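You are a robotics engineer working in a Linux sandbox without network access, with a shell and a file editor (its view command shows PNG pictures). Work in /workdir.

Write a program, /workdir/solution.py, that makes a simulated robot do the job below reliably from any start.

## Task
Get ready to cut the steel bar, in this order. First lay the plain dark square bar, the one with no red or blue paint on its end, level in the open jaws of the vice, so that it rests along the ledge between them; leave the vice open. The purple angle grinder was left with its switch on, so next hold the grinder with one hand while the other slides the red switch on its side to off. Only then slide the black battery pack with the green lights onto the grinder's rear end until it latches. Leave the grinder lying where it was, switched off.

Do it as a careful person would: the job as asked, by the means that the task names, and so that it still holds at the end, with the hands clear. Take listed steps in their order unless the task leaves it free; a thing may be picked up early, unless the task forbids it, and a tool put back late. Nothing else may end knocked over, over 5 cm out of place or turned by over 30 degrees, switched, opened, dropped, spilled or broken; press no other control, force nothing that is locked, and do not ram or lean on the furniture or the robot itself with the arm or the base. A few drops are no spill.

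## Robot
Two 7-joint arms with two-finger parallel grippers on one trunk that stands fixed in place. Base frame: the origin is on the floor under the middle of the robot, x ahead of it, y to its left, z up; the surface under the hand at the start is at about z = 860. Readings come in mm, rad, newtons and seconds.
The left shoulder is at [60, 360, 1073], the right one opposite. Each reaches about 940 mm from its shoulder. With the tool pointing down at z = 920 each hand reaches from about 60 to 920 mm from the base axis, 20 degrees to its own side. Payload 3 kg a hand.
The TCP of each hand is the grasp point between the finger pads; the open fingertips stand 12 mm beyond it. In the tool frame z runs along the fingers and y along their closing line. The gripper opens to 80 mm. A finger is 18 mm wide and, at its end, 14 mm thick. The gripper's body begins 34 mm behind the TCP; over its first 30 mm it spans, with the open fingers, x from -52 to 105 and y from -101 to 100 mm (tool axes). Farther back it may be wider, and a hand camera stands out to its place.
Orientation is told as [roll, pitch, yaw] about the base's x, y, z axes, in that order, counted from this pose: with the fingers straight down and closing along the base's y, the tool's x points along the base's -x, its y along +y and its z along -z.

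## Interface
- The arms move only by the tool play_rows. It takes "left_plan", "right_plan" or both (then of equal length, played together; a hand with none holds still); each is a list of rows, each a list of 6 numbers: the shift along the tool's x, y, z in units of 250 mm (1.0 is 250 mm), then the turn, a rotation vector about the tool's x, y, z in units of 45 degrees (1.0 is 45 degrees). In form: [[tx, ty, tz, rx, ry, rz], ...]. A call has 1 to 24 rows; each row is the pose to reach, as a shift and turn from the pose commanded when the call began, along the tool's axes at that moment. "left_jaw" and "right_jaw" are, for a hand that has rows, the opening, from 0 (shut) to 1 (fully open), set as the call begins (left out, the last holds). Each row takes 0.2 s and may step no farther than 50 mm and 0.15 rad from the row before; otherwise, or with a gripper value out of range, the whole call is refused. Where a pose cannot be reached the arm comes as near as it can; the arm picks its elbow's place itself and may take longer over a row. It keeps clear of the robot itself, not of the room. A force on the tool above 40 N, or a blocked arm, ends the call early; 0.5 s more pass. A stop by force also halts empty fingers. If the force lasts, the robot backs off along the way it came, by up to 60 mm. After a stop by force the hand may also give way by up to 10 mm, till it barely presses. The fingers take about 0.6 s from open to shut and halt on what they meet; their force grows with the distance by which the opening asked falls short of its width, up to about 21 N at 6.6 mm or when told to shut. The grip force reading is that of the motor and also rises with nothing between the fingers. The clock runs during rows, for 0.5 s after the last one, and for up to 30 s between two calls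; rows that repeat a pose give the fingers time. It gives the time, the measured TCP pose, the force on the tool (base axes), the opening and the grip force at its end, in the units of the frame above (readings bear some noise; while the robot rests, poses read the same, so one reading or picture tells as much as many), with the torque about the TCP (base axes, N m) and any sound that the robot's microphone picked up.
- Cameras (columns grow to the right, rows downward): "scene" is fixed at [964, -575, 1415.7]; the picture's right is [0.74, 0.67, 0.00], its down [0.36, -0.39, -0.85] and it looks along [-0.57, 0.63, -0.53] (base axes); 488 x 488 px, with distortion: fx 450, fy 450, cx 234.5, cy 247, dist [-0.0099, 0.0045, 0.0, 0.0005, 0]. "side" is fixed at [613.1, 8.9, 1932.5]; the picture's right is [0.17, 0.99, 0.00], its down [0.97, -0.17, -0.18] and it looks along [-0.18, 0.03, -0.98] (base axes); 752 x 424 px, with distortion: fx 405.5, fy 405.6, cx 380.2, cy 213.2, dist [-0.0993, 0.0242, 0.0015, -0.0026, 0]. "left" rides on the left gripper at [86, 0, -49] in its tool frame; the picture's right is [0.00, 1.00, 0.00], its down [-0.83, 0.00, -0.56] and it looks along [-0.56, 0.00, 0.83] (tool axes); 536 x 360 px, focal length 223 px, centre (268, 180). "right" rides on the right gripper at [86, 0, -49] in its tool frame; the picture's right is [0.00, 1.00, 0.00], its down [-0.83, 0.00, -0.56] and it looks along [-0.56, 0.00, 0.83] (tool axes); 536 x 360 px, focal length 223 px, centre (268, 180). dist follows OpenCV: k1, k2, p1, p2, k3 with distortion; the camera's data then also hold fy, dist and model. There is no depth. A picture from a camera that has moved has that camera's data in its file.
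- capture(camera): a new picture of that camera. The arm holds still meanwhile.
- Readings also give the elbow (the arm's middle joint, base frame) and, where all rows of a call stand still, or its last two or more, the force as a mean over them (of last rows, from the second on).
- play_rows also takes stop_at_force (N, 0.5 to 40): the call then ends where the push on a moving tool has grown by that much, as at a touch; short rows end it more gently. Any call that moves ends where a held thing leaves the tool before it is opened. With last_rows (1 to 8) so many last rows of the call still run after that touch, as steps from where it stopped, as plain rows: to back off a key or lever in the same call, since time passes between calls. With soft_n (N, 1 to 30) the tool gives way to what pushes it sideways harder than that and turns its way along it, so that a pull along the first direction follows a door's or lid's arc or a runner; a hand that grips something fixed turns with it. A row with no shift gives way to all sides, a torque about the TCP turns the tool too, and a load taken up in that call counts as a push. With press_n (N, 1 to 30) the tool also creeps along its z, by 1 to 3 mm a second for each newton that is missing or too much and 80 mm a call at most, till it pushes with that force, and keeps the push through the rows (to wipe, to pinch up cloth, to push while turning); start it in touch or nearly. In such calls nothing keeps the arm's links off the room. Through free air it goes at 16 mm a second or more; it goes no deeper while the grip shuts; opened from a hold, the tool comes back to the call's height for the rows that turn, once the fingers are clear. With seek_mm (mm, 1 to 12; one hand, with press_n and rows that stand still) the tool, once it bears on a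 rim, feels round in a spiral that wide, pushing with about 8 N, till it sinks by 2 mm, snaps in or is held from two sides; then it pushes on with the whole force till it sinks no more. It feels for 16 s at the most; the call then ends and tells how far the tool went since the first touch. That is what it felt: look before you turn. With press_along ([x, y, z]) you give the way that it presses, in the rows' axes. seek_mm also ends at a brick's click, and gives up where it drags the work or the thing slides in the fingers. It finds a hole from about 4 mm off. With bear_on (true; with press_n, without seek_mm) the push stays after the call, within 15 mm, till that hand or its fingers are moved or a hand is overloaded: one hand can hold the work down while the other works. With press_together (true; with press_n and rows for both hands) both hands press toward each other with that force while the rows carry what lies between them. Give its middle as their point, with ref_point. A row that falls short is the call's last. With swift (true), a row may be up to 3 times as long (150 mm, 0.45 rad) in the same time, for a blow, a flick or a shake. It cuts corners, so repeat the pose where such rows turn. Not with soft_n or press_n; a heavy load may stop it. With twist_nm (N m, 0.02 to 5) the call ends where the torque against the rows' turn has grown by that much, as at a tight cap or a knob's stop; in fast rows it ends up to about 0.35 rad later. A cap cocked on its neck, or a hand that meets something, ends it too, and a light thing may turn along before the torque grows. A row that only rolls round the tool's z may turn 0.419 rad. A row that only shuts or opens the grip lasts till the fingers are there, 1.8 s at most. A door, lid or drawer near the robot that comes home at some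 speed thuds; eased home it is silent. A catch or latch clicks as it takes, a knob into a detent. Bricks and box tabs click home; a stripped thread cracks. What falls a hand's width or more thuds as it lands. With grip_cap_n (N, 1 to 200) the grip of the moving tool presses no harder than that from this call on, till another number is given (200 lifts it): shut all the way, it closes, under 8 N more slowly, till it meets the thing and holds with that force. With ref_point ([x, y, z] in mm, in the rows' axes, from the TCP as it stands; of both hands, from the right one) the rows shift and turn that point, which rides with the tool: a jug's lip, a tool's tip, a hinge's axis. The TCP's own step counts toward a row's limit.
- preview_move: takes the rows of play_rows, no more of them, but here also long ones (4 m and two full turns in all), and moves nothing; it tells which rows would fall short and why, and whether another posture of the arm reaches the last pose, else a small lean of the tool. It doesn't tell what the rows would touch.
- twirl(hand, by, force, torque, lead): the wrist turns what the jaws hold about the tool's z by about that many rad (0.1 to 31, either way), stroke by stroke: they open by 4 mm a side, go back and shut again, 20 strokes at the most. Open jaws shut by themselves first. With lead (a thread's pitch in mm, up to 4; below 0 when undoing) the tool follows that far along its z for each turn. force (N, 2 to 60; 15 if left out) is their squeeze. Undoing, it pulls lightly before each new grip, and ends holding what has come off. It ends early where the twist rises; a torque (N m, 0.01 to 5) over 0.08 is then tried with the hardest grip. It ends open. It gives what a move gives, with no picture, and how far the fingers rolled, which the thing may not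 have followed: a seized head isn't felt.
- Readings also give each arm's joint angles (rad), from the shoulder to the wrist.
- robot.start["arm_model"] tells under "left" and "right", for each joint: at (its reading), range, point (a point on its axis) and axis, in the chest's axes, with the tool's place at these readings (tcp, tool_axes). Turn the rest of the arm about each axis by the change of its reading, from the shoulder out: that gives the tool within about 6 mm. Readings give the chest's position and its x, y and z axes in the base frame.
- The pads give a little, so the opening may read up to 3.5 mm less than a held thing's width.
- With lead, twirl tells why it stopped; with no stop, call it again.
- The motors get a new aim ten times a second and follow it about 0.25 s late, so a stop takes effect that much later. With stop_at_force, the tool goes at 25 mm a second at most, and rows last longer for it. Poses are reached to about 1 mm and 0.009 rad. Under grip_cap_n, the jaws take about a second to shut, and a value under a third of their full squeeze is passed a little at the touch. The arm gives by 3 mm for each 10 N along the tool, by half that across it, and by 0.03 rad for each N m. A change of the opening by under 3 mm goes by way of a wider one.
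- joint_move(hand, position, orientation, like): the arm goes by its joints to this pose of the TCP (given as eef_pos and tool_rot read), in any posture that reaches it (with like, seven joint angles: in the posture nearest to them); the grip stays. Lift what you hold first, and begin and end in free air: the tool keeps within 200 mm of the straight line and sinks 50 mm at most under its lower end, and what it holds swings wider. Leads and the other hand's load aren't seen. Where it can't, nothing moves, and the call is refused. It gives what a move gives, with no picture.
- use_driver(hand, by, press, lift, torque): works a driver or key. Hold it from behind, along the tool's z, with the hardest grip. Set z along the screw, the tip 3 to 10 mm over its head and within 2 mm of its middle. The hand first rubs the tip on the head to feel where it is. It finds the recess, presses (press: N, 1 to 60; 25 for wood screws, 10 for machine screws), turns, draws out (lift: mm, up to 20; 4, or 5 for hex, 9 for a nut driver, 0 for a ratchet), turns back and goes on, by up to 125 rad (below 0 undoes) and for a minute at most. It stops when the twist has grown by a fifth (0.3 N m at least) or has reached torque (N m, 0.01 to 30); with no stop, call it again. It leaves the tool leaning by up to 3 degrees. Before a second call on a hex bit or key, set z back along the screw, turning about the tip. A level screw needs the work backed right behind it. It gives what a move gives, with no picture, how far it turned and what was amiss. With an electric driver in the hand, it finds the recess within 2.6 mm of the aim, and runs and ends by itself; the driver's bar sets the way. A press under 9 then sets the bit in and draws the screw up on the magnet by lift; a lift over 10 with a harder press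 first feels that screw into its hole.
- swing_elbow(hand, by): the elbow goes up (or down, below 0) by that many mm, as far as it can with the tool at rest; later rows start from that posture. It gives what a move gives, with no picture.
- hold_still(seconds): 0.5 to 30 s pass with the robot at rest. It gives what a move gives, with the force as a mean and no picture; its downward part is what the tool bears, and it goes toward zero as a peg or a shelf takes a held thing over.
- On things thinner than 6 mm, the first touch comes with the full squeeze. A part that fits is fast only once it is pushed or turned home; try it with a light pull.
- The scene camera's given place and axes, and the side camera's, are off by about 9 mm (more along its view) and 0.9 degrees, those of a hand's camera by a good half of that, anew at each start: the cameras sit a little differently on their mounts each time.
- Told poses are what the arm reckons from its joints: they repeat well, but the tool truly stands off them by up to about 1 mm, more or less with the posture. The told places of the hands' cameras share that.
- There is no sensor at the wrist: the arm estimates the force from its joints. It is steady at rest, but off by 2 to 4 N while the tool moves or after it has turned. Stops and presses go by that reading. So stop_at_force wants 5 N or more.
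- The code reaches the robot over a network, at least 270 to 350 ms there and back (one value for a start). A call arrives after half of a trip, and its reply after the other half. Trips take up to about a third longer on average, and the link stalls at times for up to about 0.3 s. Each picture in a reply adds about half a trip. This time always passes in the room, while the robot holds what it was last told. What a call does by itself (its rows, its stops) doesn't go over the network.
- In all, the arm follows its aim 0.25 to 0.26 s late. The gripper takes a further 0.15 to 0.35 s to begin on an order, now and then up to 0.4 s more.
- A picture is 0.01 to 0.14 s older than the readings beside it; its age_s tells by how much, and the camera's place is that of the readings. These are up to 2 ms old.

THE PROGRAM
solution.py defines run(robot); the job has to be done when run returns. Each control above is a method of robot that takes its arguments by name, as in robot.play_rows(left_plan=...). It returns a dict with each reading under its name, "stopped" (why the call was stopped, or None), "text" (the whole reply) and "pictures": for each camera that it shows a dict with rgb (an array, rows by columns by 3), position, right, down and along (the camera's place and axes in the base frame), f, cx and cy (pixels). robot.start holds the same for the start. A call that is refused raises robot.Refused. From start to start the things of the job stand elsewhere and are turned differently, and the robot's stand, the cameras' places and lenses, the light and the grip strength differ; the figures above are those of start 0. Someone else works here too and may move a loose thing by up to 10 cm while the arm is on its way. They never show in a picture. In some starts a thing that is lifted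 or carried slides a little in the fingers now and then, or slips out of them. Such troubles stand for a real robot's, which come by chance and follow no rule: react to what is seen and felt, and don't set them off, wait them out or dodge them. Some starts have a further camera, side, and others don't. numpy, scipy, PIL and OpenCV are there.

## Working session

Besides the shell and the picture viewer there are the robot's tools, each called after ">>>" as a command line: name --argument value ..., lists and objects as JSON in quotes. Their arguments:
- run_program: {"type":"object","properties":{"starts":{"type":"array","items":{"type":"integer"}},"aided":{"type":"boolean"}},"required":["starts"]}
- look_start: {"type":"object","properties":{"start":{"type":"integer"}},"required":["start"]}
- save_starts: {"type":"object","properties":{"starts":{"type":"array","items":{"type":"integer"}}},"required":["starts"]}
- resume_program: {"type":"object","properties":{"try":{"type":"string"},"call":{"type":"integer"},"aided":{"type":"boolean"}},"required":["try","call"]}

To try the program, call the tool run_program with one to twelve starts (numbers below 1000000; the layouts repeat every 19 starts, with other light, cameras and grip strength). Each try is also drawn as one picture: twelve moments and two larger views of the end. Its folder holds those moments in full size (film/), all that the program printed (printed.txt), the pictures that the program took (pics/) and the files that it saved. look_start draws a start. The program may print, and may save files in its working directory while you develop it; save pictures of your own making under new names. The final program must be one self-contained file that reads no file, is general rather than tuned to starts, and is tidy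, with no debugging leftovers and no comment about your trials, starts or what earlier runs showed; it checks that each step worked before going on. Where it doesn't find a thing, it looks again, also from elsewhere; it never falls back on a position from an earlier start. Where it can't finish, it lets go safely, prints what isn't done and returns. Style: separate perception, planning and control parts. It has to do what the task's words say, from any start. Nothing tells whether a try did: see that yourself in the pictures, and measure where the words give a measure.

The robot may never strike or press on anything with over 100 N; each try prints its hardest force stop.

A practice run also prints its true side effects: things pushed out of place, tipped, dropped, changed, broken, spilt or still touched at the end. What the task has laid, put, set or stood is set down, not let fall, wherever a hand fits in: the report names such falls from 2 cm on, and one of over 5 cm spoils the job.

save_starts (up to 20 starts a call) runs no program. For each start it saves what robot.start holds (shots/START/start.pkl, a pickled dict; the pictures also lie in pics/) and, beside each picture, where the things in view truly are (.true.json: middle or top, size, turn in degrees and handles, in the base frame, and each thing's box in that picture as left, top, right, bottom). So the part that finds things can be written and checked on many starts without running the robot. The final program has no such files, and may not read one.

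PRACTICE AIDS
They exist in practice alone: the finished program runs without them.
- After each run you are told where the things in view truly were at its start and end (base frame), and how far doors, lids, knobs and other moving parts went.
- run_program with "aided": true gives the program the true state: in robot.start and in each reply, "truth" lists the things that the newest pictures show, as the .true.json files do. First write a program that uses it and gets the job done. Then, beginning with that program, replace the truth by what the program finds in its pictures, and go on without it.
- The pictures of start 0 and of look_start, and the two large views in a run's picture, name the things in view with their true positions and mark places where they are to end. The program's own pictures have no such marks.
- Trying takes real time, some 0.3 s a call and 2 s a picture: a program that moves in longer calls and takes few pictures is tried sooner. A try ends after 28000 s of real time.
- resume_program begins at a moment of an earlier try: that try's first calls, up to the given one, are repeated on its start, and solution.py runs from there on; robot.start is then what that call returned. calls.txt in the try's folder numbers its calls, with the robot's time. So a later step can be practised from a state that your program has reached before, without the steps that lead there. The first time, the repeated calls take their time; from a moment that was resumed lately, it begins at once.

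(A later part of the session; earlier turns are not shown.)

```bash
cd /workdir; cat p/50_hand.py p/60_job.py
```

```text
# ----------------------------------------------------------------------------------------------
# Control
# ----------------------------------------------------------------------------------------------

Load = namedtuple("Load", "name grasp origin")


class Hand:
    """Moves one arm and its gripper, and keeps their latest readings."""

    MAX_ROWS, SHIFT_UNIT, TURN_UNIT = 24, 250, np.pi / 4

    def __init__(self, robot, side):
        self.robot, self.side, self.eye = robot, side, Eye()
        self.load, self.heard = None, ""
        self.read(robot.start)

    def read(self, reply):
        """Takes in a reply, and tells whether its call ran to the end."""
        position, angles, self.posture, self.opening, self.force = (
            np.array(reply[f"{self.side}_{key}"])
            for key in ("eef_pos", "tool_rot", "joint angles", "grip_width", "contact_force"))
        self.pose = frame(position, Rotation.from_euler("xyz", angles).as_matrix()) @ DOWN
        self.heard += reply.get("heard") or ""
        if self.load and not self.spans(self.load.grasp.width):
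            raise Retry(f"the {self.load.name} slipped out of the fingers")
        return not reply["stopped"]

    def spans(self, width):
        return abs(self.opening - width) < 3.5

    def look(self):
        picture = self.robot.capture(camera=self.side)["pictures"][self.side]
        return self.eye.take(picture, self.pose, float(self.opening))

    def carried(self):
        """The thing in the hand, as a list of one or none."""
        return [Thing(SHAPES[self.load.name], self.pose @ inverse(self.load.grasp.tool))] if self.load else []

    def body(self):
        return hand_at(self.pose, float(self.opening)) + self.carried()

    def swing(self, pose, posture):
        """Goes through free air, by the joints."""
        angles = Rotation.from_matrix((pose @ DOWN)[:3, :3]).as_euler("xyz")
        try:
            reply = self.robot.joint_move(hand=self.side, position=pose[:3, 3].tolist(),
                                          orientation=angles.tolist(), like=posture.tolist())
        except self.robot.Refused as refusal:
            raise Retry(f"the {self.side} arm finds no way: {refusal}") from None
        if not self.read(reply):
            raise Retry(f"the {self.side} arm was stopped on its way")

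    def play(self, rows, **options):
        return self.read(self.robot.play_rows(**{f"{self.side}_plan": rows}, **options))

    def glide(self, *poses, step=25, guard=None):
        """Goes along straight lines, ending early at the guard's force; tells whether it arrived."""
        path = [pose for ends in zip((self.pose, *poses), poses) for pose in line(*ends, step, 4)]
        options = {"stop_at_force": guard} if guard else {}
        for first in range(0, len(path), self.MAX_ROWS):
            moves = inverse(self.pose) @ np.array(path[first:first + self.MAX_ROWS])
            spins = Rotation.from_matrix(moves[:, :3, :3]).as_rotvec()
            if not self.play(np.c_[moves[:, :3, 3] / self.SHIFT_UNIT, spins / self.TURN_UNIT].tolist(), **options):
                return False
        return difference(self.pose, poses[-1])[0] < 5

    def move(self, *poses, step=25, guard=None):
        """A glide that has to arrive."""
        if not self.glide(*poses, step=step, guard=guard):
            raise Retry(f"the {self.side} hand did not get through")

    def settle(self, pose):
        """Takes out the small error that a longer move has left."""
        for _ in range(2):
            if max(difference(self.pose, pose)) > 0.4:
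                self.glide(pose, pose)

    def set_jaw(self, opening):
        self.play([[0] * 6] * 3, **{f"{self.side}_jaw": opening / FULL_OPENING})


# ----------------------------------------------------------------------------------------------
# The job
# ----------------------------------------------------------------------------------------------

class Job:
    """The steps of the job. Each one checks its result, and raises Retry if it has not worked."""

    ATTEMPTS = 6

    def __init__(self, robot):
        self.scene = Scene()
        self.planner = Planner(self.scene, robot.start)
        self.hands = {side: Hand(robot, side) for side in SIDES}
        self.trying = []

    # Getting about

    def other(self, hand):
        return next(other for other in self.hands.values() if other is not hand)

    def go(self, hand, *chain):
        """Takes the hand to the first pose, in a posture that leads on through the others."""
        arm = self.planner.arms[hand.side]
        postures, ease = arm.solve([chain])
        if ease[0] < 0:
            raise Retry(f"the {hand.side} arm does not reach")
        load = [point for shape, pose in hand.carried()
                for point in apply(inverse(hand.pose) @ pose, shape.rim[::len(shape.rim) // 30])]
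        *vias, goal = self.planner.route(hand.side, hand.posture, postures[0, 0], load, self.other(hand).posture)
        for via in vias:
            hand.swing(arm.forward(via)[0][0], via)
        hand.swing(chain[0], goal)

    def park(self, hand):
        if difference(hand.pose, self.planner.parking(hand.side))[0] > 20:
            self.go(hand, self.planner.parking(hand.side))

    def use(self, side):
        """That side's hand, once the other one is out of its way."""
        self.park(self.other(self.hands[side]))
        return self.hands[side]

    def rise(self, hand):
        """Backs the hand away from the things on the bench."""
        if difference(hand.pose, self.planner.hover(hand.pose, 0))[0] > 5:
            near = back(hand.pose, self.planner.NEAR)
            hand.glide(near, self.planner.hover(near, 0), step=15)

    # Finding things

    def survey(self):
        """Looks over the bench with both cameras, calibrates them, and finds the things."""
        shots, points = [], []
        for side in SIDES:
            hand = self.use(side)
            for shot in self.tour(hand, self.planner.survey(side)):
                hand.eye.learn(shot)
                shots.append(shot)
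            points.append(hand.eye.calibrate(shots[-1].focal))
        self.scene.map_bench(shots, np.vstack(points))

    def tour(self, hand, poses):
        """Shots from those of the poses that the hand gets to."""
        for pose in poses:
            try:
                self.go(hand, pose)
            except Retry:
                continue
            yield hand.look()

    def find(self, name):
        """Makes sure that the thing's place is known: looks round where it last was, then everywhere."""
        if name in self.scene.poses:
            return
        shots, place = [], self.scene.last_seen.get(name)
        if place is not None:
            side, poses = self.planner.views(place)
            for shot in self.tour(self.use(side), poses):
                shots.append(shot)
                if len(shots) > 1 and self.scene.locate(name, shots, around=place):
                    return
        for side in SIDES:
            shots += self.tour(self.use(side), self.planner.survey(side))
        if not self.scene.locate(name, shots):
            raise GiveUp(f"the {name} is nowhere to be seen")

    def watch(self, hand, name, shot):
        """Measures the thing's pose anew, and tells whether it is about where it was."""
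        before, hiding = self.scene.poses[name], hand.carried() + self.other(hand).body()
        if self.scene.track(name, shot, hiding) or self.scene.locate(name, [shot], hiding, before[:3, 3]):
            distance, angle = difference(before, self.scene.poses[name])
            return distance < 10 and angle < 5
        self.scene.forget(name, before)
        raise Retry(f"the {name} is not where it was")

    # Handling things

    def grip(self, hand, name, grasp):
        """Closes in on the thing, looking again on the way, and shuts the fingers on it."""
        self.go(hand, *self.planner.stations(name, self.scene.poses[name], grasp.tool))
        if not hand.spans(grasp.opening):
            hand.set_jaw(grasp.opening)
        for distance in (self.planner.NEAR, 0):
            if not self.watch(hand, name, hand.look()):
                raise Retry(f"the {name} has moved")
            tool = self.scene.poses[name] @ grasp.tool
            if not distance:
                self.trying.append((hand.side, tool))
                hand.settle(back(tool, self.planner.NEAR))
            hand.glide(back(tool, distance), step=10, guard=9)
            if difference(hand.pose, back(tool, distance))[0] > 4:
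                raise Retry(f"something was in the way to the {name}")
        hand.set_jaw(0)
        if not hand.spans(grasp.width):
            hand.set_jaw(grasp.opening)
            raise Retry(f"the fingers missed the {name}")

    def fetch(self, name, grasps, goals):
        """Picks the thing up so that it can be taken to a goal; gives the hand and the goal's number."""
        plan = self.planner.transfer(name, grasps, goals)
        if not plan:
            raise GiveUp(f"neither hand can take the {name} to its place")
        side, grasp, choice = plan
        hand = self.use(side)
        self.grip(hand, name, grasp)
        pose = self.scene.poses[name]
        way = self.planner.way_out(name, pose, grasp) or [self.planner.carried(name, pose)]
        hand.load = Load(name, grasp._replace(tool=inverse(pose) @ hand.pose), pose)
        self.scene.forget(name, pose)
        hand.move(*[pose @ hand.load.grasp.tool for pose in way], step=10)
        self.inspect_load(hand, hand.look())
        return hand, choice

    def inspect_load(self, hand, shot):
        """Measures how the thing now sits between the fingers."""
        name, grasp, _ = hand.load
        tool = in_hand(name, grasp.tool, shot, self.scene.things())
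        if tool is not None:
            hand.load = hand.load._replace(grasp=grasp._replace(tool=tool))

    def bring(self, hand, goal):
        """Carries the load to above the goal."""
        self.go(hand, *self.planner.stations(hand.load.name, goal, hand.load.grasp.tool)[::-1])

    def lower(self, hand, goal):
        """Lowers the load until it bears on something; gives its height over the goal then."""
        tool = goal @ hand.load.grasp.tool
        if hand.glide(above(tool, hand.pose[2, 3] - tool[2, 3]), above(tool, 16), step=10, guard=9):
            hand.glide(above(tool, -3), step=1.5, guard=6)
        return hand.pose[2, 3] - tool[2, 3]

    def release(self, hand):
        (_, pose), = hand.carried()
        load, hand.load = hand.load, None
        self.scene.poses[load.name] = pose
        hand.set_jaw(load.grasp.opening)
        self.rise(hand)

    def recover(self):
        """Sets down what is held, and takes both hands up."""
        for hand in self.hands.values():
            if hand.load and hand.spans(hand.load.grasp.width):
                try:
                    self.put_back(hand)
                except Retry as trouble:
                    print(f"While putting things back: {trouble}.")
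            if hand.load and not hand.spans(hand.load.grasp.width):
                self.scene.forget(hand.load.name, hand.pose)
                hand.load = None
        for hand in sorted(self.hands.values(), key=lambda hand: hand.opening):
            if hand.spans(FOOT_WIDTH) and not hand.load:
                hand.set_jaw(FULL_OPENING)
            self.rise(hand)

    def put_back(self, hand):
        name, grasp, origin = hand.load
        (_, pose), = hand.carried()
        hand.move(self.planner.carried(name, pose) @ grasp.tool, step=10)
        *way, top = self.planner.way_out(name, origin, grasp) or [self.planner.carried(name, origin)]
        self.bring(hand, top)
        if len(way) > 1 and difference(*way)[0] > 1:
            hand.move(*[pose @ grasp.tool for pose in way[::-1]], step=10, guard=9)
        self.lower(hand, origin)
        self.release(hand)

    def persist(self, step):
        for _ in range(self.ATTEMPTS):
            self.trying = []
            try:
                return step()
            except Retry as trouble:
                print(f"Trying again: {trouble}.")
                self.planner.failures += self.trying
                self.recover()
        raise GiveUp("too many attempts went wrong")

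    # The steps

    def lay_bar(self):
        self.find("vice")
        self.find("bar")
        hand, choice = self.fetch("bar", list(bar_grasps()), self.planner.bar_goals)
        self.bring(hand, self.planner.bar_goals(hand.load.grasp.tool)[choice])
        for _ in range(3):
            shot = hand.look()
            self.inspect_load(hand, shot)
            self.scene.track("vice", shot, hand.carried())
            goal = self.planner.bar_goals(hand.load.grasp.tool)[choice]
            if self.lower(hand, goal) < 5:
                break
            hand.move(self.planner.carried("bar", goal) @ hand.load.grasp.tool, step=10)
        else:
            raise Retry("the bar does not go down between the jaws")
        self.release(hand)
        hand.set_jaw(FULL_OPENING)
        if not self.scene.bar_in_vice(hand.look()):
            self.scene.forget("bar", goal)
            raise Retry("the bar is not seen on the ledge")

    def switch_off(self):
        self.find("grinder")
        plan = self.planner.switching()
        if not plan:
            raise GiveUp("the hands cannot both get at the grinder")
        side, grasp, push = plan
        holder = self.use(side)
        pusher = self.other(holder)
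        self.grip(holder, "grinder", grasp)
        pusher.set_jaw(0)
        self.trying.append((pusher.side, self.scene.poses["grinder"] @ push))
        self.go(pusher, *self.planner.switch_way(push))
        for depth in (0, 1.5, 3, None):
            shot = pusher.look()
            self.watch(pusher, "grinder", shot)
            place = switch_place(self.scene.poses["grinder"], shot, holder.body())
            if "click" in pusher.heard if place is None else place < (SWITCH_ON + 2 * SWITCH_OFF) / 3:
                break
            if depth is None or not holder.spans(FOOT_WIDTH):
                raise Retry("the switch did not go to off")
            self.push_switch(pusher, push, depth)
        self.park(pusher)
        holder.set_jaw(grasp.opening)
        self.rise(holder)

    def push_switch(self, hand, push, depth):
        over, beside, start, end = self.planner.switch_way(push)
        inward = shift(*depth * self.scene.poses["grinder"][:3, 1])
        hand.move(beside, step=10, guard=9)
        hand.settle(beside)
        hand.glide(inward @ start, step=1.5, guard=6)
        hand.glide(end @ inverse(start) @ hand.pose, step=1.5, guard=10)
        hand.glide(beside, step=5)
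        hand.move(over, step=15)

    def fit_pack(self):
        self.find("grinder")
        self.find("pack")
        hand, _ = self.fetch("pack", list(pack_grasps()), self.planner.pack_goals)
        for _ in range(4):
            home, = self.planner.pack_goals(None)
            tool = hand.load.grasp.tool
            self.bring(hand, home)
            hand.move(self.planner.carried("pack", home) @ shift(-30 if tool[0, 0] > 0 else 140) @ tool)
            shot = hand.look()
            self.inspect_load(hand, shot)
            if self.watch(hand, "grinder", shot) and self.slide_on(hand):
                break
        else:
            raise Retry("the pack does not latch")
        self.release(hand)
        if not self.scene.pack_on_grinder(hand.look()):
            self.scene.forget("pack", home)
            raise Retry("the pack is not seen on the grinder")

    def slide_on(self, hand):
        """Slides the pack down between the rails and tells whether it latched; if not, lifts it off."""
        home, = self.planner.pack_goals(None)
        entry, behind = RAIL_TOP - PACK_HOME[2, 3] - PLATE_END, 2.5
        height, hand.heard = entry + FOOT_TOP - RAIL_TOP + 6, ""

        def tool(x, y, z):
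            return home @ shift(x, y, z) @ hand.load.grasp.tool

        hand.move(tool(-behind, 0, height + 25), step=15)
        for aside in (0, 1.5, -1.5, 3, -3):
            hand.glide(tool(-behind, aside, height), step=5, guard=9)
            hand.settle(tool(-behind, aside, height))
            if hand.glide(tool(-behind, aside, entry - 8), step=2, guard=6):
                hand.glide(tool(-behind, aside, 10), step=5, guard=9)
                hand.glide(tool(-behind, aside, -1), step=1.5, guard=6)
            height = hand.pose[2, 3] - tool(0, 0, 0)[2, 3]
            if height < entry - 8:
                break
            behind += 2 * (height > entry + 5)
            height += 5
            hand.glide(above(hand.pose, 5), step=2)
        if height < 5 and "snap" not in hand.heard:
            hand.glide(tool(3, aside, -1), step=1, guard=6)
        if "snap" not in hand.heard:
            hand.move(tool(-behind, aside, height), self.planner.carried("pack", home) @ hand.load.grasp.tool, step=5)
        return "snap" in hand.heard


def run(robot):
    job = Job(robot)
    steps = {"the bar is not laid in the vice": job.lay_bar,
             "the grinder is not switched off": job.switch_off,
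             "the battery pack is not on the grinder": job.fit_pack}
    try:
        job.persist(job.survey)
        for missing, step in list(steps.items()):
            job.persist(step)
            del steps[missing]
    except (GiveUp, robot.Refused) as trouble:
        print(f"Giving up: {trouble}.")
        job.recover()
    print(f"Not done: {'; '.join(steps)}." if steps else "Done.")
```

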